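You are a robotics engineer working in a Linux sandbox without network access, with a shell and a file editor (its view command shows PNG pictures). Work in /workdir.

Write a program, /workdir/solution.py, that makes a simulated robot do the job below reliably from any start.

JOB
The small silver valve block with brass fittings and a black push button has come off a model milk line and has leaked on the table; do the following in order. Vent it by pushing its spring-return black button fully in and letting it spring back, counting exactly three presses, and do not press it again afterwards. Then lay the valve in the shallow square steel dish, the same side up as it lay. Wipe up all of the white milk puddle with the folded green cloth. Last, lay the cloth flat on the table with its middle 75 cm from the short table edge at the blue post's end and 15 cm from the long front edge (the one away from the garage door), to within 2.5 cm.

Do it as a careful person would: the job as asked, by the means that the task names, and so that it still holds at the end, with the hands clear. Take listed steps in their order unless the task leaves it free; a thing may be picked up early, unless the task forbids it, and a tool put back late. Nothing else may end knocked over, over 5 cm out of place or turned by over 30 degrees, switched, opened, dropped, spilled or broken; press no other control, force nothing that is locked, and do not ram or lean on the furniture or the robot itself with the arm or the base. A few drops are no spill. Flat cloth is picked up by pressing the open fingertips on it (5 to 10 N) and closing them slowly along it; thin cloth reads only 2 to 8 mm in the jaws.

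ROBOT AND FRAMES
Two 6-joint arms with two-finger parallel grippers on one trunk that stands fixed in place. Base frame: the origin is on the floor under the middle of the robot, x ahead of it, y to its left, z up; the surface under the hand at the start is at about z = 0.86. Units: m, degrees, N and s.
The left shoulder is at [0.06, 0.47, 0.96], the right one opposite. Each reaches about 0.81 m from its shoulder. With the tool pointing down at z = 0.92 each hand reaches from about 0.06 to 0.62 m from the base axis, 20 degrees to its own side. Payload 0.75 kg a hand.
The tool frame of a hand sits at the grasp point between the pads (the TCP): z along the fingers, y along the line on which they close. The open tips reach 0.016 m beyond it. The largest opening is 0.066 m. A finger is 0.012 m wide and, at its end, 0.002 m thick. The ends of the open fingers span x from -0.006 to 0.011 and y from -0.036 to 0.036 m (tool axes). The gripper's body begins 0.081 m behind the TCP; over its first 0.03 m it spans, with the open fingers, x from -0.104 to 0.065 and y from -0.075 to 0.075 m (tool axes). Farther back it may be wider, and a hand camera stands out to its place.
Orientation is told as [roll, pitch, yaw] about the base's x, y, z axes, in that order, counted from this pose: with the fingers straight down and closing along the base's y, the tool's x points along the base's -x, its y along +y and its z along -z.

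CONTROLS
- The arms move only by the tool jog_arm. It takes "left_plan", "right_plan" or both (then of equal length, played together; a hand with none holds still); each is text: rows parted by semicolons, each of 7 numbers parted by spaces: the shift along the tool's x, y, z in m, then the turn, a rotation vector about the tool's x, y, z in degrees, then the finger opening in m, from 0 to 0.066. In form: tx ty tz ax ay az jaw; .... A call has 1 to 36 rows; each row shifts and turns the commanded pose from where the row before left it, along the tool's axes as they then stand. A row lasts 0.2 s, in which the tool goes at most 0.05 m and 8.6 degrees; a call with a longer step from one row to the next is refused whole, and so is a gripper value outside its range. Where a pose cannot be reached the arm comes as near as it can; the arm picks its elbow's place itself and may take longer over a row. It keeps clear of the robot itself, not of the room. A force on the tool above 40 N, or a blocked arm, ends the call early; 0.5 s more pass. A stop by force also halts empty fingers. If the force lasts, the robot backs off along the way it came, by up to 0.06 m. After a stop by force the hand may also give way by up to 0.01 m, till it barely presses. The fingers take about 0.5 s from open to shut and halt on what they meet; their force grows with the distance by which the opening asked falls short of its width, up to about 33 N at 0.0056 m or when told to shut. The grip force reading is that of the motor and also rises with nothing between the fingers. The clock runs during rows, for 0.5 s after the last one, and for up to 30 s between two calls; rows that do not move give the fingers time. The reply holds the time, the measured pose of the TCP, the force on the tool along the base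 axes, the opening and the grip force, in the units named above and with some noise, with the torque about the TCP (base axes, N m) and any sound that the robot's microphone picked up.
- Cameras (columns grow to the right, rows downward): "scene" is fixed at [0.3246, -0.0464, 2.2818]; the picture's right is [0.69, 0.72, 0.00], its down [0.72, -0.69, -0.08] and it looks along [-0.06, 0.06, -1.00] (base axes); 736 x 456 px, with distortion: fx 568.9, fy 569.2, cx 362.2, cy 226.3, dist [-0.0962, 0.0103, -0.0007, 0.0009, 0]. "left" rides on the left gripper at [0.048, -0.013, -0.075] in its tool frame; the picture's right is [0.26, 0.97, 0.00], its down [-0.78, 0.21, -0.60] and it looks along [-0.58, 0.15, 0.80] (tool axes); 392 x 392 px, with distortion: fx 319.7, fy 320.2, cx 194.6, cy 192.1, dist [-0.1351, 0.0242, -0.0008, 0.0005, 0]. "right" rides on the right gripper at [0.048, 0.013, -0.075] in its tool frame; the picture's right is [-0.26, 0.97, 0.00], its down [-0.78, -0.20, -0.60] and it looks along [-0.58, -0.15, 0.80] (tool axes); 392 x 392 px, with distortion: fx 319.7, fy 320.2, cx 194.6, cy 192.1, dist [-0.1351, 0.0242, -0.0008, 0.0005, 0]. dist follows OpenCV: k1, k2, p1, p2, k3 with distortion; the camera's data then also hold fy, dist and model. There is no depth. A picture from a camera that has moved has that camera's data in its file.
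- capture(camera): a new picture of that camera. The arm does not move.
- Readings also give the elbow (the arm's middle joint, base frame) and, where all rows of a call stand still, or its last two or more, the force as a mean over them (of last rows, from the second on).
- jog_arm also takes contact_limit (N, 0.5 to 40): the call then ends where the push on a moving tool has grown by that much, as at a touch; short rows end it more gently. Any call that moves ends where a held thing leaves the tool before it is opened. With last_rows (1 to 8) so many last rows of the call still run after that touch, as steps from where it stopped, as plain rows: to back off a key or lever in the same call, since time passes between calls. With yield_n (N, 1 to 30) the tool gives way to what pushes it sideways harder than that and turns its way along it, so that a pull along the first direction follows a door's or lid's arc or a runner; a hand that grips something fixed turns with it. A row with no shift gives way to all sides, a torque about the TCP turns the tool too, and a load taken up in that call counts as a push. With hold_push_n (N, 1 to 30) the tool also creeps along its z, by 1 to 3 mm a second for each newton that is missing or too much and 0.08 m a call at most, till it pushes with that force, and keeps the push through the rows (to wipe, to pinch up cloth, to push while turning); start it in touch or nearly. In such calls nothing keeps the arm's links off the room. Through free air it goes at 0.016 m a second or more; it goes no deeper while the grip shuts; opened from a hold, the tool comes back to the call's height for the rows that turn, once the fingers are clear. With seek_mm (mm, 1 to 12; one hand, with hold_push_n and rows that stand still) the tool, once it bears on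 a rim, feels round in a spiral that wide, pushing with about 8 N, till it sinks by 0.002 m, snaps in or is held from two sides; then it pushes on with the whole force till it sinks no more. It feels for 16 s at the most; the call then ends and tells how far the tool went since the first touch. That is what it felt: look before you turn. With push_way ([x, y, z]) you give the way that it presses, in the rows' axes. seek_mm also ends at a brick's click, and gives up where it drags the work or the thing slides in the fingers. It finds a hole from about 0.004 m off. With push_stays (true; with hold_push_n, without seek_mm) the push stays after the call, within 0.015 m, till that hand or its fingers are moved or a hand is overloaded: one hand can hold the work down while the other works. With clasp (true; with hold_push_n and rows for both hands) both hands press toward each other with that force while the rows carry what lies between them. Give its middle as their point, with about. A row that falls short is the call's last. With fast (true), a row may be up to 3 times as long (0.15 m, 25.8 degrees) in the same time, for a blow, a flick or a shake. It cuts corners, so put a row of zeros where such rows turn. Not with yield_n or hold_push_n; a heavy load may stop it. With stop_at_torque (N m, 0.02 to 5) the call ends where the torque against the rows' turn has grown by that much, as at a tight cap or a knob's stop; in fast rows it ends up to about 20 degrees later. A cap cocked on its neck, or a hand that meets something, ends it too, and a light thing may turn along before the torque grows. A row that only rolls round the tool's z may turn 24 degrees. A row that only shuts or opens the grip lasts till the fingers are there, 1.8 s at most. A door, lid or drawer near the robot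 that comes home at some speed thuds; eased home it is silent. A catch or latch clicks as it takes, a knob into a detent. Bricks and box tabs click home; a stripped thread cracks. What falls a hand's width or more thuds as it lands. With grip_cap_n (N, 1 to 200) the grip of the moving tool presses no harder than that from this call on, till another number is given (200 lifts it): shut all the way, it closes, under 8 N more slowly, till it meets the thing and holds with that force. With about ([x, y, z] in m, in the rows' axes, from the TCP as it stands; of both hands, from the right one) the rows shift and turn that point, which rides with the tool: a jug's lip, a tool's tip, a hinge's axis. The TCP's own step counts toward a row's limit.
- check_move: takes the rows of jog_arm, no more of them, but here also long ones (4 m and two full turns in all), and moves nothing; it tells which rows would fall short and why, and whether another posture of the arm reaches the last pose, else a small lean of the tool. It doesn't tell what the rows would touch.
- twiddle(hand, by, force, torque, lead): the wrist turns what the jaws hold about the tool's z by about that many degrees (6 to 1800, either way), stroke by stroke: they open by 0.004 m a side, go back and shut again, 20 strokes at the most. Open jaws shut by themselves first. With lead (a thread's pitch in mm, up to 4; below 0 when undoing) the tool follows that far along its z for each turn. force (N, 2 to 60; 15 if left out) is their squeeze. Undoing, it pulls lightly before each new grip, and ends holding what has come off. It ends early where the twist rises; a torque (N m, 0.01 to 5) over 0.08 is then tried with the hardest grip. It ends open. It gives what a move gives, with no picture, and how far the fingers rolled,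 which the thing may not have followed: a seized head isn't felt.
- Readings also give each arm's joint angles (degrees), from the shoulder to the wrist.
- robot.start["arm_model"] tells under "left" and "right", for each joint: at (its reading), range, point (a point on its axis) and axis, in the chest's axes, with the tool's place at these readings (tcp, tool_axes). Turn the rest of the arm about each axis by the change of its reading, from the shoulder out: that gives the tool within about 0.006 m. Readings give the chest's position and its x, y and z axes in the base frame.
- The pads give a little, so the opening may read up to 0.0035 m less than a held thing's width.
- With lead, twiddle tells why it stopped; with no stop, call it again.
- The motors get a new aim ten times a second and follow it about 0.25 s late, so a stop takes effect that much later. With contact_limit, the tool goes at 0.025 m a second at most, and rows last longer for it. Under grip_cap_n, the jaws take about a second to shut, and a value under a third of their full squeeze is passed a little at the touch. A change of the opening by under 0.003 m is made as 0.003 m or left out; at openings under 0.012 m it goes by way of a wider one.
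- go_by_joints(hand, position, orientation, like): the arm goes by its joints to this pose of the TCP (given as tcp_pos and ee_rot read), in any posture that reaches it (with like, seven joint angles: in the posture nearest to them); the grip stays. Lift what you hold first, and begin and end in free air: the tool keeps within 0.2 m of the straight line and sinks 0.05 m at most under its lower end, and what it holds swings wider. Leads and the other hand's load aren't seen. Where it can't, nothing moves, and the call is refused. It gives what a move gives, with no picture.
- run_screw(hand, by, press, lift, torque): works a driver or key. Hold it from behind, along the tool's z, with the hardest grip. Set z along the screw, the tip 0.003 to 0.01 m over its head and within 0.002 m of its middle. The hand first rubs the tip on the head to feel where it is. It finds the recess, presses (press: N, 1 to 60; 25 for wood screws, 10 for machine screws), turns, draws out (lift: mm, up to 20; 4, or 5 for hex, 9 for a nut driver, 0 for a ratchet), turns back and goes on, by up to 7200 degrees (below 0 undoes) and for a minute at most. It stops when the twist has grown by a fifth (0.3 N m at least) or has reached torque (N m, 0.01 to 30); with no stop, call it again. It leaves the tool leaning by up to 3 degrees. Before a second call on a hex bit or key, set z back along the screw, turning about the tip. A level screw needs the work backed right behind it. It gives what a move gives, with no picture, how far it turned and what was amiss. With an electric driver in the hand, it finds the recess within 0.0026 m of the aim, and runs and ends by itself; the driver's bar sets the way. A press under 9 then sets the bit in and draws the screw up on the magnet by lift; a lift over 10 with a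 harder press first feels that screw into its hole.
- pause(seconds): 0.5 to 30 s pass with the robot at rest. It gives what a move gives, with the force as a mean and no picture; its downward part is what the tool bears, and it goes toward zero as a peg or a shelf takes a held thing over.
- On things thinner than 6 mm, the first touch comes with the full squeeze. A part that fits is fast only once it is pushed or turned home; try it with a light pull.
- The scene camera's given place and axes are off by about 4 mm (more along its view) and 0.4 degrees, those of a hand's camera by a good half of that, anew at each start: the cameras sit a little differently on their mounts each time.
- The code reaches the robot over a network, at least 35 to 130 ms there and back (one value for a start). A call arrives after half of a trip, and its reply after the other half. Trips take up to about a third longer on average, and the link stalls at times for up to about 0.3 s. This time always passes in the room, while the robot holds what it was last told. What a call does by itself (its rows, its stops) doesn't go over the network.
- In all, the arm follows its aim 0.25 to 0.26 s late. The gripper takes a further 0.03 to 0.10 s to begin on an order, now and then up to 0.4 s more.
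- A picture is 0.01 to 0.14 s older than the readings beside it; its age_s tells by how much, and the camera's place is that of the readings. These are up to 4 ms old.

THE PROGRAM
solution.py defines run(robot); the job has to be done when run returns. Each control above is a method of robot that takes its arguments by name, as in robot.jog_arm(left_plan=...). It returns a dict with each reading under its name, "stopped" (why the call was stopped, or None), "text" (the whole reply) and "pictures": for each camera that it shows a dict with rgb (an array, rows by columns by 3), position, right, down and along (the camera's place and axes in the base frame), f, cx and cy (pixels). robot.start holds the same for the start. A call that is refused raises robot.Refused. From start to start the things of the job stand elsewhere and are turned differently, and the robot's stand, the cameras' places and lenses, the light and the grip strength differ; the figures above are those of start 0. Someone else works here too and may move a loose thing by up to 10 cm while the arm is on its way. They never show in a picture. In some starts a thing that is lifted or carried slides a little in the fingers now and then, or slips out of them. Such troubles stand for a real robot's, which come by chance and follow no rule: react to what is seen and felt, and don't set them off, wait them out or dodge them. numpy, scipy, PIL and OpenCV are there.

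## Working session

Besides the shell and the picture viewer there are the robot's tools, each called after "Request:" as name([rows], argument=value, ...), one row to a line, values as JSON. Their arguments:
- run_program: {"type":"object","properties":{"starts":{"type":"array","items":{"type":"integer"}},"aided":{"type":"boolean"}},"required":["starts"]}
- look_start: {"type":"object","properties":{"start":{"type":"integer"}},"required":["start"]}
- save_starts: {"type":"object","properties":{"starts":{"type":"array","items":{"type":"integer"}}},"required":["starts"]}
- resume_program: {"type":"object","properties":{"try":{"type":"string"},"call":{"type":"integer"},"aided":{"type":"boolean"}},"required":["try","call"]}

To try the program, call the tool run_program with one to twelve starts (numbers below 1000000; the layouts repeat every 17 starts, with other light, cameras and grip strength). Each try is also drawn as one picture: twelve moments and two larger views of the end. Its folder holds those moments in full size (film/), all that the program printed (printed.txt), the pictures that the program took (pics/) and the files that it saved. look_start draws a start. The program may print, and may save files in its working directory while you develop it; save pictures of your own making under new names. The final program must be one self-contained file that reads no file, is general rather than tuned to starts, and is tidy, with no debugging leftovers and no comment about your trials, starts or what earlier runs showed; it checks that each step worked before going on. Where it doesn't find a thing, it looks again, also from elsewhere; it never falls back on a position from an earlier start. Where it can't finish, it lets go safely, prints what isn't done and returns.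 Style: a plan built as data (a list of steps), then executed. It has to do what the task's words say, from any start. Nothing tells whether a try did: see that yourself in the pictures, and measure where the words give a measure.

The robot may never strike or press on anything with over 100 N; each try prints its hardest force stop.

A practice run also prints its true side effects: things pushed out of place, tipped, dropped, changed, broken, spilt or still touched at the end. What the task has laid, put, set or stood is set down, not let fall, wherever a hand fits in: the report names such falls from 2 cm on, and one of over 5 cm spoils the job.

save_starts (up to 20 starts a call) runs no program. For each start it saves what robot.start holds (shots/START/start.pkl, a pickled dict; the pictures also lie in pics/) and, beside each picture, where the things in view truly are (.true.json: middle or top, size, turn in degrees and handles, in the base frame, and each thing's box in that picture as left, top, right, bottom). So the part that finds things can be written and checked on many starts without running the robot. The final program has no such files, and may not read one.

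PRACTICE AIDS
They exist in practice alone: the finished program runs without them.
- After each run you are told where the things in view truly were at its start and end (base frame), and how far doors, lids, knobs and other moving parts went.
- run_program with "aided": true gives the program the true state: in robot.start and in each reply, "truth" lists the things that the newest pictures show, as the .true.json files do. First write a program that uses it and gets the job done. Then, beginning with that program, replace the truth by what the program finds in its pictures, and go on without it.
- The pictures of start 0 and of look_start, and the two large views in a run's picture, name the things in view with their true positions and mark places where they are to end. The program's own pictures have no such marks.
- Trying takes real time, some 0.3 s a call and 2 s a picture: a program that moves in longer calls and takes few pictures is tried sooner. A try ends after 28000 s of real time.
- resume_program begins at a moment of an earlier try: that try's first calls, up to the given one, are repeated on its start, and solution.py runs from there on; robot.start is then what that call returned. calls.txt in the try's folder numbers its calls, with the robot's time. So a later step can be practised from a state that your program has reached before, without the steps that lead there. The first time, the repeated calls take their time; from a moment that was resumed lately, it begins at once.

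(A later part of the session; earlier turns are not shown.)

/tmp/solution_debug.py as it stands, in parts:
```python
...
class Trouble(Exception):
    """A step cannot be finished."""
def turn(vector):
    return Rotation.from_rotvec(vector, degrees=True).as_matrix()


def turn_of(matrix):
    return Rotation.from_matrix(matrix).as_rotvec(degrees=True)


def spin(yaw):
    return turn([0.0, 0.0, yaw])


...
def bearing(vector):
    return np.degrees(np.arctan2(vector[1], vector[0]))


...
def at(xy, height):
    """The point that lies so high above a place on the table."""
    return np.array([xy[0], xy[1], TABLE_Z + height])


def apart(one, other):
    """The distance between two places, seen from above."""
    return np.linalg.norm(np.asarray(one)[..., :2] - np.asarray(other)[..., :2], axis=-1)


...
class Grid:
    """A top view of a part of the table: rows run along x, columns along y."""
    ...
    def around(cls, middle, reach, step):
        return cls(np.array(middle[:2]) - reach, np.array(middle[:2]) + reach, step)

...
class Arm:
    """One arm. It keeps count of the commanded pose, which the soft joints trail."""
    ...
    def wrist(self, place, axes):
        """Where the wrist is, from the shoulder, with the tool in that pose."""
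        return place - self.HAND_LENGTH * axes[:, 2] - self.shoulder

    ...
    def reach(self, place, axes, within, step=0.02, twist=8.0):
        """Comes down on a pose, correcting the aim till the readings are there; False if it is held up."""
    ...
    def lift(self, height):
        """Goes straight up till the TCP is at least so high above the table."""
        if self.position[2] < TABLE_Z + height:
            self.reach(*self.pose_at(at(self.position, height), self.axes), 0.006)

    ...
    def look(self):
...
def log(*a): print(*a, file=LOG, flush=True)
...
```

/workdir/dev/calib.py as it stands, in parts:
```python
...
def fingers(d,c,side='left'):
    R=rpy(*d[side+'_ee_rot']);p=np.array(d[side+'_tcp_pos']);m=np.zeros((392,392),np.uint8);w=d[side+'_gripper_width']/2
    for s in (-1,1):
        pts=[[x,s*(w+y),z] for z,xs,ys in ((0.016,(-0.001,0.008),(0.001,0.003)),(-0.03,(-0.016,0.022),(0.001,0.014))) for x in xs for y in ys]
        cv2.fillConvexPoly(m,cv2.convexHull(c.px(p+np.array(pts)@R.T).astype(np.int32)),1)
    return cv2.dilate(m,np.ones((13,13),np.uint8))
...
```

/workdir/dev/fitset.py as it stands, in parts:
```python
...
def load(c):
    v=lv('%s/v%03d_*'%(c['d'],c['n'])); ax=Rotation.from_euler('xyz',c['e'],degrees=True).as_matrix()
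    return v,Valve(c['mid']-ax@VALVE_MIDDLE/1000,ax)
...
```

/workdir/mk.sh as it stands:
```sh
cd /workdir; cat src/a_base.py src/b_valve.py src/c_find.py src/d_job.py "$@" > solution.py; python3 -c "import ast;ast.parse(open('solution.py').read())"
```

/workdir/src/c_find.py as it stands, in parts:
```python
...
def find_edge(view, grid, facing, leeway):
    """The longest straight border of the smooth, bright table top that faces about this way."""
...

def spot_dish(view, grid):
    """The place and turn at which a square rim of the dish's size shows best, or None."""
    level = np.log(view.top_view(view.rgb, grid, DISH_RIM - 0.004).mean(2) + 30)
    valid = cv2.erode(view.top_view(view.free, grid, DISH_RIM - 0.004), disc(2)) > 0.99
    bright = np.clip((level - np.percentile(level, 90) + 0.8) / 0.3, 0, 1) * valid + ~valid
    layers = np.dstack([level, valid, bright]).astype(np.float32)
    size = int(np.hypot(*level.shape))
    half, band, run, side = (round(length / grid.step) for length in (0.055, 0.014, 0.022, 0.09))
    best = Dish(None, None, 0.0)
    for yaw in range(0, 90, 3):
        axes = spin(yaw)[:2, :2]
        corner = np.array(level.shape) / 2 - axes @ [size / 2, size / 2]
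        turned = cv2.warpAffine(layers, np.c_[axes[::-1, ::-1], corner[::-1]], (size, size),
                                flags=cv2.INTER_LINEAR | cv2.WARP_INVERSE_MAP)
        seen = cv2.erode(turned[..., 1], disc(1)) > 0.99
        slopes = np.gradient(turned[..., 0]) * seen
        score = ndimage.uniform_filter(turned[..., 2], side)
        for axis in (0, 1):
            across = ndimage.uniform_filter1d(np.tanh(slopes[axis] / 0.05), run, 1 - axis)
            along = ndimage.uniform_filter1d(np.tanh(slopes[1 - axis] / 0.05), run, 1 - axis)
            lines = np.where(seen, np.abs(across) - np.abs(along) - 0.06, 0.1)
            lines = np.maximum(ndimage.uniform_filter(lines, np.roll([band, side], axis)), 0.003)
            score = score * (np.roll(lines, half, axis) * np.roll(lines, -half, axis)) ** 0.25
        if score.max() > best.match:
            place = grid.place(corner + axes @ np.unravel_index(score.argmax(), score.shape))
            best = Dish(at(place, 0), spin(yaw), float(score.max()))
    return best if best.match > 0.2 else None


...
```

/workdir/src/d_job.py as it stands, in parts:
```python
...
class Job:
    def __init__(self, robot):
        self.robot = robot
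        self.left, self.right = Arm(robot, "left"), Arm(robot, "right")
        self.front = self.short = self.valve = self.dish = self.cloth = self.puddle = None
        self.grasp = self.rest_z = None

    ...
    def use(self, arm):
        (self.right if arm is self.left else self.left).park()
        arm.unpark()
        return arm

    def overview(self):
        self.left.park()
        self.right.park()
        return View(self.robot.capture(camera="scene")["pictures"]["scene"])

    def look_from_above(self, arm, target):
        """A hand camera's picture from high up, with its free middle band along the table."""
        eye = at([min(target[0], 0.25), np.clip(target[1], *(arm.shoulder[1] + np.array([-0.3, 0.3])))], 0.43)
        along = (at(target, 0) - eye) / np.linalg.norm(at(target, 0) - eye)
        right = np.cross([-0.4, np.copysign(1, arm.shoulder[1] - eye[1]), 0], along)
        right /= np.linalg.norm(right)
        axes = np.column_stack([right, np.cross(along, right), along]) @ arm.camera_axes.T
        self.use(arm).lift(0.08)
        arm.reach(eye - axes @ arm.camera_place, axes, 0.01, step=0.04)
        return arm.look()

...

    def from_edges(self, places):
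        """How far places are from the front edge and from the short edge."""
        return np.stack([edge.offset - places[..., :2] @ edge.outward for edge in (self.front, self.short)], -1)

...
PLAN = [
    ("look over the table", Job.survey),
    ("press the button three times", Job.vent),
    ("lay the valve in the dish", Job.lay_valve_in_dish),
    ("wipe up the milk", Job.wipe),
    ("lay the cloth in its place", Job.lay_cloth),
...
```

```bash
cd /workdir && cut -c1-220 runs/031_start129/log.txt | tail -32; echo; grep -v "^    mv\|^  valve " runs/031_start63/log.txt | cut -c1-200; awk '{d=$2-p; p=$2; printf "%s:%s%.1f ", $1, ($4=="capture"?"C":""), d}' runs/029_start129/calls.txt
```

```text
    mv l 7.9 n 10 push None [  14.4  733.  1090.6] [-0.6  1.7 99.7] lag [-1.2  3.   9.4] F [  2.2 -11.   -7. ] w 0.0659 0.0 q [101.2, 0.6, 96.6, -0.6] -1
    mv r 11.3 n 14 push None [ 331.2 -470.2 1094.6] [0.9 1.1 0.2] lag [-1.1  0.3  5.4] F [ 6.5  1.3 -2. ] w 0.0659 0.1 q [100.0, 0.9, 96.7, -0.8] 1
    mv r 14.0 n 10 push None [ 231.6 -675.2 1092.8] [  1.1   1.3 -49.5] lag [ 2.1 -1.5  7.2] F [-7.1 10.2 -7. ] w 0.0659 0.1 q [100.9, 1.1, 96.7, -1.4] 1
    mv r 16.6 n 10 push None [  14.1 -734.  1088.4] [  0.4   2.2 -99.6] lag [-0.9 -1.8 11.6] F [ 3.8 11.  -9. ] w 0.0659 0.2 q [101.3, 0.4, 96.6, -0.5] 1
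  edge 0 0.009 [-0.9999 -0.0105] -0.1105
    mv l 19.4 n 10 push None [ 230.6  676.3 1096.2] [-1.1  1.  50.4] lag [3.1 0.6 3.8] F [-7.8 -6.9 -8.3] w 0.0659 0.1 q [100.4, 1.1, 97.0, -0.7] -1
    mv l 22.1 n 10 push None [ 325.4  470.9 1099.6] [-0.8  0.3  0.3] lag [ 4.7 -0.8  0.4] F [-9.7  1.6 -6.8] w 0.0659 0.1 q [100.4, 0.9, 97.1, -0.5] 0
    mv l 26.5 n 19 push None [ 273.4  347.2 1206.3] [-22.4  35.4  85.6] lag [-0.6 -3.  -0.5] F [ 7.8  3.9 10.1] w 0.0659 0.0 q [102.7, 32.7, 87.4, 103.0] 90
  edge 1 0.409 [-0.9998  0.0209] -0.2415
  valvespot 1 None
    mv l 27.9 n 2 push None [ 267.1  344.8 1201.7] [-23.8  34.8  85.7] lag [ 0.1 -2.5 -1. ] F [ 6.9  2.7 10.1] w 0.0659 0.0 q [104.9, 30.6, 84.9, 104.8] 92
  valvespot 2 (array([0.2893, 0.1404, 0.876 ]), -12, 0.9)
  dishspot 2 None
  dishspot 3 (array([0.4042, 0.3774, 0.86  ]), 42, 0.69)
  milk 3 []
  milk 4 [(848, [0.477, 0.458])]
  edge 4 0.005 [0.0175 0.9998] 0.5365
TEXT 32.7 left hand out of reach, approached as far as the arm can: row 9 (row 9: joint 5 at its end (1 is at the shoulder); short by 0.006 m and 7.0 degrees)
    mv l 32.7 n 33 push None [ 268.7  390.2 1201.8] [-16.9  37.3  35.8] lag [0. 0. 0.] F [-10.7  -1.3 -10.2] w 0.0659 0.0 q [87.0, 40.8, 125.5, 53.0] 28
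  dishspot 5 (array([0.4077, 0.3712, 0.86  ]), 42, 0.71)
  edge 5 0.053 [-0.0279  0.9996] 0.6315
TEXT 33.7 left hand out of reach, approached as far as the arm can: row 1 (row 1: joint 5 at its end (1 is at the shoulder); short by 0.004 m and 3.0 degrees)
    mv l 33.7 n 26 push None [ 269.3  389.9 1201.3] [-17.1  37.3  35.2] lag [0. 0. 0.] F [ -8.7  -1.4 -10. ] w 0.0659 0.0 q [87.0, 40.7, 125.5, 52.5] 28
  dishspot 6 (array([0.4062, 0.3698, 0.86  ]), 42, 0.72)
  edge 6 0.057 [0.0035 1.    ] 0.6405
TEXT 34.8 left hand out of reach, approached as far as the arm can: row 1 (row 1: joint 5 at its end (1 is at the shoulder); short by 0.002 m and 3.0 degrees)
    mv l 34.8 n 26 push None [ 269.3  389.7 1201.1] [-17.   37.3  35.1] lag [0. 0. 0.] F [-9.3  0.1 -8.9] w 0.0659 0.0 q [87.0, 40.7, 125.5, 52.5] 28
  dishspot 7 (array([0.4049, 0.3713, 0.86  ]), 42, 0.73)
  edge 7 0.057 [0.014  0.9999] 0.6435
>> let_go 34.8
    mv l 36.3 n 3 push None [ 269.3  389.7 1201.1] [-17.   37.3  35.1] lag [0. 0. 0.] F [-8.5  0.3 -9.5] w 0.0659 0.2 q [87.0, 40.7, 125.5, 52.5] 28
END 36.3 clicks 0 0 ('cloth', [11.0, -161.0], 'valve', 278, 0.874, 0)

  edge 0 0.000 [-0.9903  0.1392] -0.2205
  edge 1 0.233 [-0.9999  0.0105] -0.1855
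  valvespot 1 None
  valvespot 2 (array([0.222, 0.129, 0.876]), 0, 0.85)
  dishspot 2 None
  dishspot 3 (array([0.3139, 0.3104, 0.86  ]), 24, 0.68)
  milk 3 []
  milk 4 [(47, [0.376, 0.076]), (5, [0.346, 0.065]), (5, [0.352, 0.067])]
  milk 5 [(1314, [0.381, 0.038])]
  edge 5 0.000 [0.0279 0.9996] 0.5035
  dishspot 6 (array([0.3162, 0.3109, 0.86  ]), 24, 0.66)
  edge 6 0.251 [0.007 1.   ] 0.6665
<< lies_handy True
  valvespot 8 None
  valvespot 9 (array([0.2745, 0.1032, 0.876 ]), 6, 0.86)
<< lies_handy True
<< close_in True
>> press_button 64.6
TEXT 67.9 heard: click
PRESS 1 looks 7 pad [40.4 22.5  7.7] [  -0.8   -0.  -109. ] w (0.049, 20.6) drift [-6.  1.] -11 pic 12
<< lies_handy True
<< close_in True
>> press_button 87.7
TEXT 90.8 heard: click
PRESS 1 looks 4 pad [39.7 22.8  6.6] [   0.1    0.2 -109.1] w (0.0493, 20.6) drift [-5. -1.] -11 pic 16
<< lies_handy True
<< close_in True
>> press_button 108.6
TEXT 111.7 heard: click
PRESS 1 looks 4 pad [40.2 21.9  7.7] [   0.2    0.4 -108.9] w (0.0495, 20.6) drift [-6.  0.] -11 pic 20
>> pick_up_valve 115.3
<< close_in True
<< pick_up_valve True
>> carry_over_dish 141.8
  dishfit 26 (array([0.3159, 0.3095, 0.86  ]), array([-1.7,  1.4, 25.1]), '0.63') spot 0.68 [0.3139 0.3104 0.86  ] [[0.315, 0.311, 0.866], 26.0]
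>> let_go 149.6
  dishspot 27 (array([0.3161, 0.3118, 0.86  ]), 24, 0.41)
  dishfit 27 (array([0.3151, 0.3101, 0.86  ]), array([ 0.1, -2.4, 25.7]), '0.85') spot 0.41 [0.3161 0.3118 0.86  ] [[0.315, 0.311, 0.866], 26.0]
<< valve_is_in_dish True
  cloth 28 None [[0.326, -0.266, 0.87], 171.0, [0.161, 0.168, 0.02]]
  cloth 29 None [[0.326, -0.266, 0.87], 171.0, [0.161, 0.168, 0.02]]
  cloth 30 None [[0.326, -0.266, 0.87], 171.0, [0.161, 0.168, 0.02]]
  cloth 31 (array([ 0.3097, -0.2687]), array([0.127 , 0.9375]), '-7.9 0.84') [[0.326, -0.266, 0.87], 171.0, [0.161, 0.168, 0.02]]
>> slide_cloth 209.2 [[0.15, 0.796]]
  shows_cloth 32 True
  cloth 33 None [[0.351, -0.123, 0.87], 177.0, [0.161, 0.168, 0.02]]
  cloth 34 None [[0.351, -0.123, 0.87], 177.0, [0.161, 0.168, 0.02]]
  cloth 35 (array([ 0.3496, -0.1156]), array([0.1653, 0.784 ]), '-2.8 0.86') [[0.351, -0.123, 0.87], 177.0, [0.161, 0.168, 0.02]]
>> slide_cloth 255.8 [[0.18, 0.796], [0.18, 0.621], [0.18, 0.711], [0.18, 0.621], [0.18, 0.796]]
  shows_cloth 36 True
  cloth 37 None [[0.362, -0.137, 0.87], 178.0, [0.161, 0.168, 0.02]]
  cloth 38 None [[0.362, -0.137, 0.87], 178.0, [0.161, 0.168, 0.02]]
  cloth 39 (array([ 0.3596, -0.1287]), array([0.1754, 0.797 ]), '0.3 0.84') [[0.362, -0.137, 0.87], 178.0, [0.161, 0.168, 0.02]]
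  milk 39 []
>> slide_cloth 331.1 [[0.15, 0.75]]
  shows_cloth 40 True
  cloth 41 None [[0.338, -0.09, 0.87], 177.0, [0.161, 0.168, 0.02]]
  cloth 42 None [[0.338, -0.09, 0.87], 177.0, [0.161, 0.168, 0.02]]
  cloth 43 (array([ 0.3371, -0.0844]), array([0.1524, 0.753 ]), '-2.3 0.85') [[0.338, -0.09, 0.87], 177.0, [0.161, 0.168, 0.02]]
END 385.7 clicks 3 0 ('cloth', [-2.0, -10.0], 'valve', 41, 0.878, 0)
1:2.6 2:2.6 3:2.7 4:3.4 5:2.7 6:2.6 7:C0.2 8:2.6 9:2.7 10:4.4 11:C0.1 12:C0.5 13:C1.3 14:C1.1 15:2.5 16:C0.3 17:1.0 18:C0.1 19:1.6 20:6.2 21:C0.1 22:2.6 23:1.0 24:C0.1 25:1.4 26:C0.1 27:1.6 28:1.6 29:1.1 30:C0.1 31:3.2 32:2.6 33:1.9 34:C0.1 35:2.3 36:1.4 37:1.2 38:1.7 39:C0.1 40:1.4 41:6.3 42:1.0 43:C0.2 44:2.2 45:1.0 46:C0.2 47:1.3 48:C0.2 49:1.8 50:1.6 51:1.4 52:C0.2 53:1.4 54:1.0 55:C0.2 56:3.2 57:C0.1 58:2.4 59:1.4 60:2.4 61:1.7 62:1.0 63:1.2 64:1.0 65:1.0 66:1.0 67:1.1 68:1.0 69:1.0 70:1.1 71:1.0 72:3.1 73:1.8 74:1.6 75:1.4 76:1.3 77:6.2 78:1.5 79:C0.1 80:2.7 81:1.4 82:1.1 83:C0.1 84:1.3 85:1.1 86:C0.1 87:1.6 88:1.6 89:1.5 90:C0.1 91:1.4 92:1.0 93:1.1 94:1.0 95:1.0 96:1.1 97:1.0 98:1.1 99:1.0 100:1.0 101:C0.2 102:1.4 103:1.0 104:1.1 105:1.0 106:C0.2 107:3.5 108:2.6 109:1.9 110:C0.1 111:2.2 112:1.4 113:1.3 114:1.6 115:C0.1 116:2.3 117:1.6 118:C0.1 119:1.3 120:1.1 121:C0.1 122:1.6 123:1.6 124:1.6 125:C0.1 126:1.4 127:1.0 128:1.0 129:1.1 130:1.0 131:1.1 132:1.0 133:1.1 134:C0.1 135:3.0 136:1.2 137:1.8 138:C0.2 139:2.2 140:1.2 141:6.2 142:1.1 143:C0.2 144:2.2 145:1.0 146:C0.2 147:1.3 148:C0.1 149:1.7 150:1.7 151:1.4 152:1.1 153:C0.1 154:3.2 155:C0.1 156:2.2 157:1.6 158:5.3 159:1.6 160:C0.1 161:2.0 162:C0.1 163:2.1 164:C0.1 165:1.6 166:1.0 167:1.1 168:1.0 169:1.0 170:1.1 171:1.0 172:1.0 173:1.1 174:3.1 175:1.8 176:1.4 177:1.5 178:1.2 179:1.8 180:C0.2 181:4.1 182:2.7 183:2.6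 184:C0.2 185:2.6 186:2.7 187:4.4 188:C0.2 189:2.2 190:C0.2 191:4.6 192:2.7 193:2.6 194:2.6 195:2.7 196:4.6 197:1.2 198:C0.2 199:7.3 200:1.8 201:C0.1 202:2.3 203:2.2 204:7.9 205:7.2 206:1.0 207:1.8 208:1.4 209:4.7 210:2.6 211:2.7 212:C0.2 213:2.6 214:2.8 215:4.7 216:C0.1 217:4.7 218:2.7 219:2.6 220:2.7 221:2.6 222:4.4 223:1.9 224:C0.1 225:2.3 226:2.2 227:1.2 228:1.1 229:1.9 230:1.2 231:4.6 232:2.6 233:2.7 234:C0.1 235:2.7 236:2.6 237:4.7 238:1.0 239:C0.2 240:4.7 241:2.6 242:2.7 243:2.6 244:2.7 245:4.4 246:1.9 247:C0.1 248:2.3 249:2.2 250:7.9 251:2.4 252:1.6 253:1.1 254:1.8 255:1.6 256:3.9 257:2.6 258:2.7 259:C0.1 260:2.7 261:2.7 262:4.6 263:1.1 264:C0.1 265:2.3 266:C0.1 267:4.7 268:2.7 269:2.6 270:2.6 271:2.7 272:3.2 273:1.6 274:1.5 275:C0.1 276:2.3 277:2.2 278:2.1 279:1.4 280:1.1 281:1.8 282:1.7 283:3.4 284:2.7 285:2.6 286:C0.1 287:2.7 288:2.6 289:4.9 290:1.0 291:C0.3 292:2.3 293:C0.1 294:4.7 295:2.6 296:2.6 297:2.6 298:2.7 299:3.5 300:1.6 301:1.0 302:C0.2 303:2.2 304:2.3 305:2.2 306:1.8 307:1.4 308:1.1 309:1.8 310:1.6 311:3.3 312:2.6 313:2.7 314:C0.2 315:2.7 316:2.7 317:4.6 318:1.0 319:C0.2 320:2.2 321:C0.2 
```

```bash
cd /workdir && sh mk.sh && cat dev/check.py | head -30; python3 - <<'EOF'
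import glob,re,numpy as np
E=[];S=[]
for f in sorted(glob.glob('runs/0*/log.txt')):
    e=[]
    for l in open(f):
        if l.startswith('  dishfit') and 'None' not in l:
            n=[float(x) for x in re.findall(r'-?\d+\.\d*',l)]
            m=re.search(r'\[\[(.*?)\]',l)
            if not m: continue
            t=[float(x) for x in m.group(1).split(',')]
            e.append((np.array(n[:2])-t[:2])*1000)
        if l.startswith('  cloth') and 'None' not in l:
            m=re.search(r"'(-?[\d.]+) ([\d.]+)'",l)
            if m and '031' not in f: S.append(float(m.group(2)))
    if e: E.append(e[-1])
E=np.array(E); print(len(E)); print(E.round().astype(int).tolist()); print(np.sqrt((E**2).mean(0)))
print(np.percentile(S,[0,2,10,50,100]))
EOF
python3 - <<'EOF'
import pickle,cv2,numpy as np,glob
ims=[pickle.load(open(glob.glob('/workdir/runs/031_start%d/v%03d_*'%a)[0],'rb'))['view']['rgb'] for a in ((129,4),(129,6),(63,5),(63,6),(63,43))]
cv2.imwrite('/tmp/a.png',np.hstack(ims)[...,::-1])
EOF
```

```text
import sys; sys.path.insert(0,'dev')
from data import *
from PIL import Image
def pv(f):
    d=json.load(open(f[:-4]+'.json')); d['rgb']=np.array(Image.open(f).convert('RGB')); return View(d)
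if __name__=='__main__':
    runs=[r for p in sys.argv[1:] for r in sorted(glob.glob('runs/'+p))]
    A=[];B=[]
    for r in runs:
        sc=sorted(glob.glob(r+'/pics/*_scene.png')); g=Grid([0.18,-0.3],[0.53,0.5],0.002)
        a,b=pv(sc[1]),pv(sc[-1])
        A.append(label(np.vstack([a.top_view(a.rgb,g,0),b.top_view(b.rgb,g,0)]),r[9:]))
        l=sorted(glob.glob(r+'/pics/*_left.png'))[-1]; B.append(label(pv(l).rgb[:260,30:330],r[9:]))
    sheet('/tmp/a.png',A,5); sheet('/tmp/b.png',B,6)
34
[[-21, 3], [4, 8], [1, -10], [-6, -16], [13, -28], [-30, -7], [-3, 7], [4, 7], [-4, 11], [-6, -8], [-8, -2], [3, 0], [-16, -5], [4, -5], [0, 10], [3, 3], [7, -2], [3, -1], [0, -7], [-2, -13], [-1, -2], [2, 10], [0, -8], [1, 4], [-16, -5], [-4, 7], [0, -8], [5, -1], [-4, -7], [-14, -6], [-14, -6], [-16, -7], [-1, 9], [0, -1]]
[9.44527582 8.66453217]
[0.84   0.8558 0.879  0.89   0.92  ]
```

View /tmp/a.png

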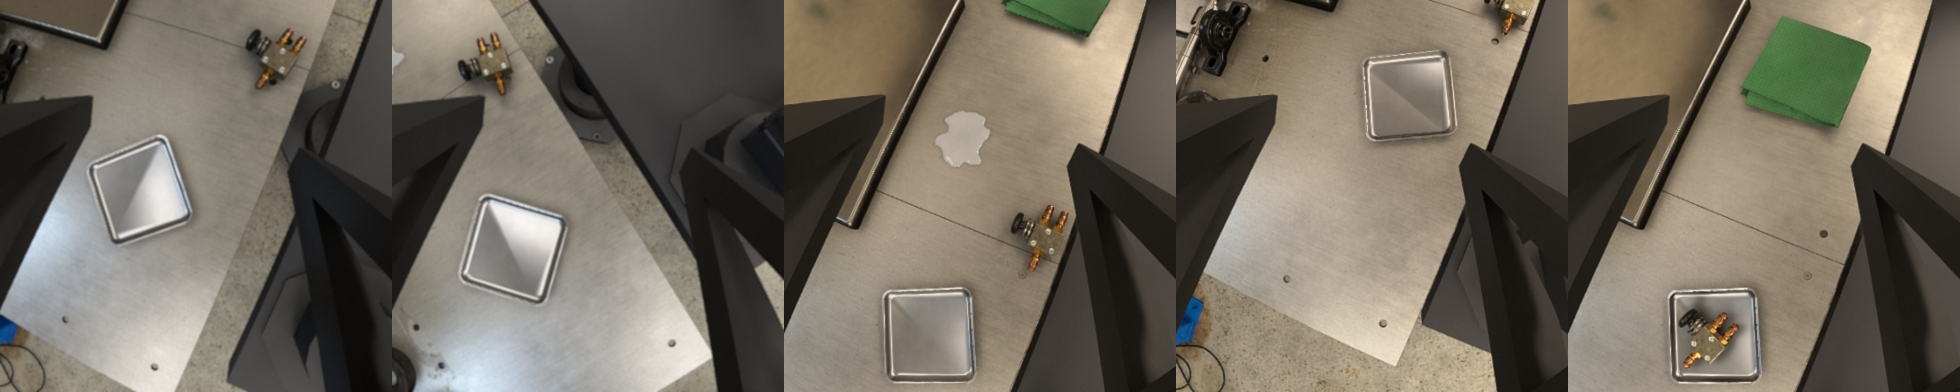

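```bash
cd /workdir && cat dev/data.py | head -30; cat > dev/ik.py <<'EOF'
import sys; sys.path.insert(0,'dev')
from data import *
import pickle
S=pickle.load(open('shots/0/start.pkl','rb'))
class R: start=S
def fk(side,q):
    m=S['arm_model'][side]; p=np.array(m['tcp'],float); A=np.array(m['tool_axes'],float).T
    for i in reversed(range(len(q))):
        r=turn(np.array(m['axis'][i])*(q[i]-m['at'][i])); c=np.array(m['point'][i]); p=c+r@(p-c); A=r@A
    return p+S['chest position'],A
def ik(side,p,A):
    m=S['arm_model'][side]; lo,hi=np.array(m['range'],float).T; hi=np.maximum(hi,lo+1e-3)
    def f(q):
        a,B=fk(side,q); return np.r_[(a-p)*1000, turn_of(B@A.T)*5]
    r=optimize.least_squares(f,np.clip(m['at'],lo+1e-4,hi-1e-4),bounds=(lo,hi))
    return r.x.round(), round(np.linalg.norm(r.fun),1)
def pose(arm,eye,target,slant):
    along=(at(target,0)-eye); along/=np.linalg.norm(along)
    right=np.cross([slant,np.sign(arm.shoulder[1]),0],along); right/=np.linalg.norm(right)
    axes=np.column_stack([right,np.cross(along,right),along])@arm.camera_axes.T
    return eye-axes@arm.camera_place,axes
if __name__=='__main__':
    print(S['arm_model']['left']['range'])
    L=Arm(R,'left'); print(fk('left',S['left_joint angles'])[0],L.position,L.shoulder)
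    for h in (0.43,0.48,0.52,0.56):
      for ex,ey,ty in ((0.25,0.15,0.15),(0.25,0.15,0.05),(0.2,0.15,0.12),(0.25,0.35,0.35),(0.25,0.4,0.55),(0.25,0.5,0.55)):
        p,A=pose(L,at([ex,ey],h),[0.35,ty],-0.4)
        print(h,ex,ey,ty,*ik('left',p,A),'span %.3f'%np.linalg.norm(L.wrist(p,A)))
EOF
python3 dev/ik.py
```

```text
import pickle, json, glob, numpy as np, cv2
np.set_printoptions(precision=4, suppress=True, linewidth=190)
def shot(s):
    d = pickle.load(open(f'shots/{s}/start.pkl', 'rb'))
    T = {}
    for k in (s, s % 17, s % 17 + 17):
        for cam in ('left', 'right', 'scene'):
            t = json.load(open(f'shots/{k}/pics/000_{cam}.true.json')); t = t if isinstance(t, list) else t.get('things', t)
            for x in t: T.setdefault(x['name'], x)
    return d['pictures']['scene'], T
def save(f, im): cv2.imwrite(f, cv2.cvtColor(np.clip(im, 0, 255).astype(np.uint8), cv2.COLOR_RGB2BGR))
def sheet(f, ims, cols):
    H = max(i.shape[0] for i in ims); W = max(i.shape[1] for i in ims)
    ims = [np.clip(i if i.ndim == 3 else np.dstack([i] * 3), 0, 255).astype(np.uint8) for i in ims]
    ims = [cv2.copyMakeBorder(i, 0, H - i.shape[0] + 2, 0, W - i.shape[1] + 2, 0) for i in ims]
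    while len(ims) % cols: ims.append(0 * ims[0])
    save(f, np.vstack([np.hstack(ims[i:i + cols]) for i in range(0, len(ims), cols)]))
def label(im, t):
    im = np.ascontiguousarray(np.clip(im if im.ndim == 3 else np.dstack([im] * 3), 0, 255).astype(np.uint8)); cv2.putText(im, str(t), (3, 12), 0, 0.45, (255, 255, 0), 1); return im
def src():
    g = {'__name__': 'data'}
    for f in 'a_base b_valve c_find d_job'.split(): exec(compile(open(f'/workdir/src/{f}.py').read(), f, 'exec'), g)
    return {k: v for k, v in g.items() if not k.startswith('__')}, g
_S, G = src(); globals().update(_S)
def lv(f):
    d = pickle.load(open(glob.glob(f)[0], 'rb')); v = View.__new__(View); v.__dict__.update(d['view']); v.rgb = v.rgb.astype(np.float32); v.free = v.free.astype(np.float32); v.d = d
    return v
def masked(v):
    im = v.rgb.copy(); e = cv2.morphologyEx(v.free, cv2.MORPH_GRADIENT, np.ones((2, 2))) > 0.5; im[e] = (0, 255, 255); return im
def erot(R): return Rotation.from_matrix(R).as_euler('xyz', degrees=True).round(1)
[[-175.0, 175.0], [-104.0, 70.0], [0.0, 0.0], [2.0, 178.0], [-175.0, 175.0], [-105.0, 126.0], [-175.0, 175.0]]
[0.2895 0.2048 1.1274] [0.2893 0.2046 1.1277] [0.0601 0.47   0.96  ]
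0.43 0.25 0.15 0.15 [ 58. -18.   0.  92.  -2.  63. 150.] 0.0 span 0.463
0.43 0.25 0.15 0.05 [ 56. -21.   0.  99.   8.  49. 147.] 0.0 span 0.438
0.43 0.2 0.15 0.12 [ 69. -24.   0.  99. -14.  57. 161.] 0.0 span 0.437
0.43 0.25 0.35 0.35 [  6. -39.   0. 106.  31.  83. 103.] 0.0 span 0.411
0.43 0.25 0.4 0.55 [ -4. -38.   0.  99.  17.  93.  94.] 0.0 span 0.436
0.43 0.25 0.5 0.55 [-44. -30.   0.  98.  40. 109.  62.] 0.0 span 0.440
0.48 0.25 0.15 0.15 [ 58. -14.   0.  78.  -1.  74. 150.] 0.0 span 0.507
0.48 0.25 0.15 0.05 [ 56. -17.   0.  85.   7.  61. 149.] 0.0 span 0.484
0.48 0.2 0.15 0.12 [ 69. -20.   0.  85. -11.  68. 159.] 0.0 span 0.484
0.48 0.25 0.35 0.35 [  6. -34.   0.  92.  31.  91. 108.] 0.0 span 0.460
0.48 0.25 0.4 0.55 [ -5. -32.   0.  85.  20. 103.  97.] 0.0 span 0.484
0.48 0.25 0.5 0.55 [-44. -25.   0.  84.  43. 117.  70.] 0.0 span 0.486
0.52 0.25 0.15 0.15 [ 58.  -9.   0.  64.  -1.  84. 151.] 0.0 span 0.543
0.52 0.25 0.15 0.05 [ 56. -13.   0.  72.   6.  70. 150.] 0.0 span 0.522
0.52 0.2 0.15 0.12 [ 69. -16.   0.  73. -10.  77. 158.] 0.0 span 0.521
0.52 0.25 0.35 0.35 [  6. -30.   0.  80.  31.  98. 113.] 0.0 span 0.500
0.52 0.25 0.4 0.55 [ -6. -27.   0.  72.  22. 111. 100.] 0.0 span 0.523
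0.52 0.25 0.5 0.55 [-44. -20.   0.  72.  46. 123.  77.] 0.0 span 0.524
0.56 0.25 0.15 0.15 [ 58.  -2.   0.  45.  -0.  96. 151.] 0.0 span 0.580
0.56 0.25 0.15 0.05 [ 56.  -7.   0.  56.   6.  81. 152.] 0.0 span 0.559
0.56 0.2 0.15 0.12 [ 68. -10.   0.  57.  -9.  88. 157.] 0.0 span 0.559
0.56 0.25 0.35 0.35 [  6. -23.   0.  66.  33. 106. 118.] 0.0 span 0.539
0.56 0.25 0.4 0.55 [ -6. -20.   0.  56.  25. 120. 105.] 0.0 span 0.561
0.56 0.25 0.5 0.55 [-42. -16.   0.  60.  49. 126.  85.] 14.2 span 0.562
```

```bash
cd /workdir && cp solution.py dev/solution_v1.py && cp -r src dev/src_v1 && cat > solution.py <<'EOF'
def run(robot):
    print(robot.start["text"][-700:])
EOF
```

```text
(no output)
```

Request:
resume_program(try="029_start129", call=32)

```text
start 129: the program ran to its end; ended at 57 s after 0 calls; force stops 0; side effects: air valve is still touched; air valve button is still touched; folded cloth was laid on the spill, not wiped over it; picture: runs/032_start129/film.png
truly, at the start (base frame, m): black valve button middle [0.323, 0.152, 0.876], slid to -0.0 (shut 0.0, open 0.004); push-button air valve middle [0.289, 0.165, 0.874], turned 77.0 degrees; folded cleaning cloth middle [0.401, -0.241, 0.87], turned 90.0 degrees; table front strip top [0.375, -0.12, 0.86], turned -90.0 degrees; square weighing dish middle [0.392, 0.393, 0.866], turned -48.0 degrees; steel spur gear middle [0.575, -0.255, 0.874], turned -90.0 degrees
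truly, at the end (base frame, m): black valve button middle [0.315, 0.144, 0.876], slid to -0.0 (shut 0.0, open 0.004); push-button air valve middle [0.284, 0.162, 0.874], turned 67.0 degrees; square weighing dish middle [0.392, 0.393, 0.866], turned -48.0 degrees; bearing inner ring middle [0.671, 0.313, 0.892], turned to 0.0 degrees (shut 0.0, open 360.0); black pillow block bearing middle [0.673, 0.313, 0.893], turned -90.0 degrees; dark v-belt sheave middle [0.654, 0.452, 0.872], turned -90.0 degrees
truly, parts that move: black valve button slides from 0 (shut) to 4 (open) mm: -0 at the start, -0 to 4 on the way, -0 at the end; bearing inner ring turns from 0 (shut) to 360 (open) degrees: 0 at the start, 0 to 0 on the way, 0 at the end
, 1.52, -1.23]
left_moment: [-0.16, -0.32, 0.01]
left_gripper_width: 0.0519
left_gripper_force: 0.4
left_joint angles: [48.7, 13.1, 0.0, 108.8, 5.3, 56.9, -75.9]
left_elbow: [0.143, 0.376, 1.239]
right_tcp_pos: [0.0141, -0.733, 1.0883]
right_ee_rot: [0.4, 2.1, -99.6]
right_contact_force: [3.1, 11.2, -7.4]
right_mean force: [2.99, 11.1, -7.11]
right_moment: [0.34, -0.13, 0.0]
right_gripper_width: 0.0659
right_gripper_force: 0.0
right_joint angles: [-100.2, -15.9, 0.0, 101.5, 0.4, 96.6, -0.6]
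right_elbow: [0.0639, -0.4459, 1.265]
left joints allow a turn about the tool's z of: [100.0, -250.0]
chest position: [0.0001, 0.0001, 0.96]
chest axes: [[1.0, 0.0, 0.0], [0.0, 1.0, 0.0], [0.0, 0.0, 1.0]]
```

```bash
cd /workdir && sh mk.sh
```

```text
(no output)
```

```bash
cd /workdir && cat > solution.py <<'EOF'
def run(robot):
    print(robot.start["stopped"], [l for l in robot.start["text"].splitlines() if not l.startswith(("left_", "chest"))])
EOF
```

```text
(no output)
```

Request:
resume_program(try="029_start129", call=206)

```text
start 129: the program ran to its end; ended at 329 s after 0 calls; force stops 0; side effects: folded cloth is still touched; picture: runs/033_start129/film.png
truly, at the start (base frame, m): black valve button middle [0.323, 0.152, 0.876], slid to -0.0 (shut 0.0, open 0.004); push-button air valve middle [0.289, 0.165, 0.874], turned 77.0 degrees; folded cleaning cloth middle [0.401, -0.241, 0.87], turned 90.0 degrees; table front strip top [0.375, -0.12, 0.86], turned -90.0 degrees; square weighing dish middle [0.392, 0.393, 0.866], turned -48.0 degrees; steel spur gear middle [0.575, -0.255, 0.874], turned -90.0 degrees
truly, at the end (base frame, m): black valve button middle [0.436, 0.397, 0.88], slid to -0.0 (shut 0.0, open 0.004); push-button air valve middle [0.401, 0.404, 0.878], turned 88.0 degrees; folded cleaning cloth middle [0.429, 0.159, 0.866], turned 88.0 degrees; square weighing dish middle [0.392, 0.393, 0.866], turned -48.0 degrees; black pillow block bearing middle [0.673, 0.313, 0.893], turned -90.0 degrees; dark v-belt sheave middle [0.654, 0.452, 0.872], turned -90.0 degrees; polished stepped shaft middle [0.722, 0.427, 0.873], turned -90.0 degrees; stainless tank lid middle [0.8, 0.018, 0.891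], turned -90.0 degrees
truly, parts that move: black valve button slides from 0 (shut) to 4 (open) mm: -0 at the start, -0 to 4 on the way, -0 at the end
None ['t: 328.6', 'right_tcp_pos: [0.4009, 0.1743, 0.8974]', 'right_ee_rot: [0.6, -40.7, 64.5]', 'right_contact_force: [-0.8, -7.5, 13.6]', 'right_mean force: [-1.13, -8.17, 13.9]', 'right_moment: [0.13, 0.39, 0.09]', 'right_gripper_width: 0.0655', 'right_gripper_force: 0.0', 'right_joint angles: [61.4, 69.3, 0.0, 13.3, 3.2, 56.8, -4.2]', 'right_elbow: [0.2049, -0.2049, 1.01]', "right joints allow a turn about the tool's z of: [180.0, -170.0]"]
```

```bash
cd /workdir && sh mk.sh
```

```text
(no output)
```

```bash
cd /workdir && python3 - <<'EOF'
s=open('src/d_job.py').read()
a=s.index('    def look_from_above'); b=s.index('    def from_edges')
s=s[:a]+'''    def look_from_above(self, y):
        """A hand camera's picture from high over a part of the clear strip, which runs between the fingers."""
        arm = self.use(self.left if y > 0 else self.right)
        eye = at([0.25, np.copysign(np.clip(abs(y), 0.15, 0.4), y)], 0.52)
        along = at([0.34, y], 0) - eye
        right = np.cross([-0.4, np.copysign(1, y), 0], along)
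        axes = np.column_stack([right, np.cross(along, right), along])
        axes = axes / np.linalg.norm(axes, axis=0) @ arm.camera_axes.T
        arm.lift(0.08)
        arm.reach(eye - axes @ arm.camera_place, axes, 0.01, step=0.04)
        return self.anchored(arm.look())

    def anchored(self, view):
        """Corrects a hand camera's pose, so that the front edge and the dish show where they were first seen."""
        edge = self.front and find_front_edge(view)
        if edge:
            skew = spin(bearing(self.front.outward) - bearing(edge.outward))
            view.axes, view.eye = skew @ view.axes, skew @ view.eye
            view.eye[:2] += (self.front.offset - edge.offset) * self.front.outward
        dish = self.landmark and spot_dish(view, Grid.around(self.landmark.origin, 0.15, 0.002))
        if dish and apart(dish.origin, self.landmark.origin) < 0.07:
            view.eye[1] += self.landmark.origin[1] - dish.origin[1]
        return view

    def find(self, name, finder, view=None):
        """Looks with the scene camera, and failing that with the hands from several places."""
        found = finder(view or self.overview())
        for y in (0.45, 0.15, 0.07, -0.1, -0.35, 0.58):
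            if found is None:
                found = finder(self.look_from_above(y))
        if found is None:
            raise Trouble(f"the {name} was not found")
        return found

'''+s[b:]
s=s.replace("        self.grasp = self.rest_z = None","        self.landmark = self.grasp = self.rest_z = None")
open('src/d_job.py','w').write(s)
s=open('src/c_find.py').read()
s=s.replace('''def spot_dish(''','''def find_front_edge(view):
    edge = find_edge(view, Grid([0.08, -0.6], [0.4, 0.7], 0.002), 180, 8)
    return edge if edge.length > 0.15 else None


def spot_dish(''',1)
open('src/c_find.py','w').write(s)
EOF
cat > dev/x_vant.py <<'EOF'


def _collect(job):
    job.overview()
    for y in (0.45, 0.15, 0.07, -0.1, -0.35, 0.58):
        job.look_from_above(y)
PLAN[:] = [("collect", _collect)]
EOF
sh mk.sh dev/spy.py dev/x_vant.py
```

```text
(no output)
```

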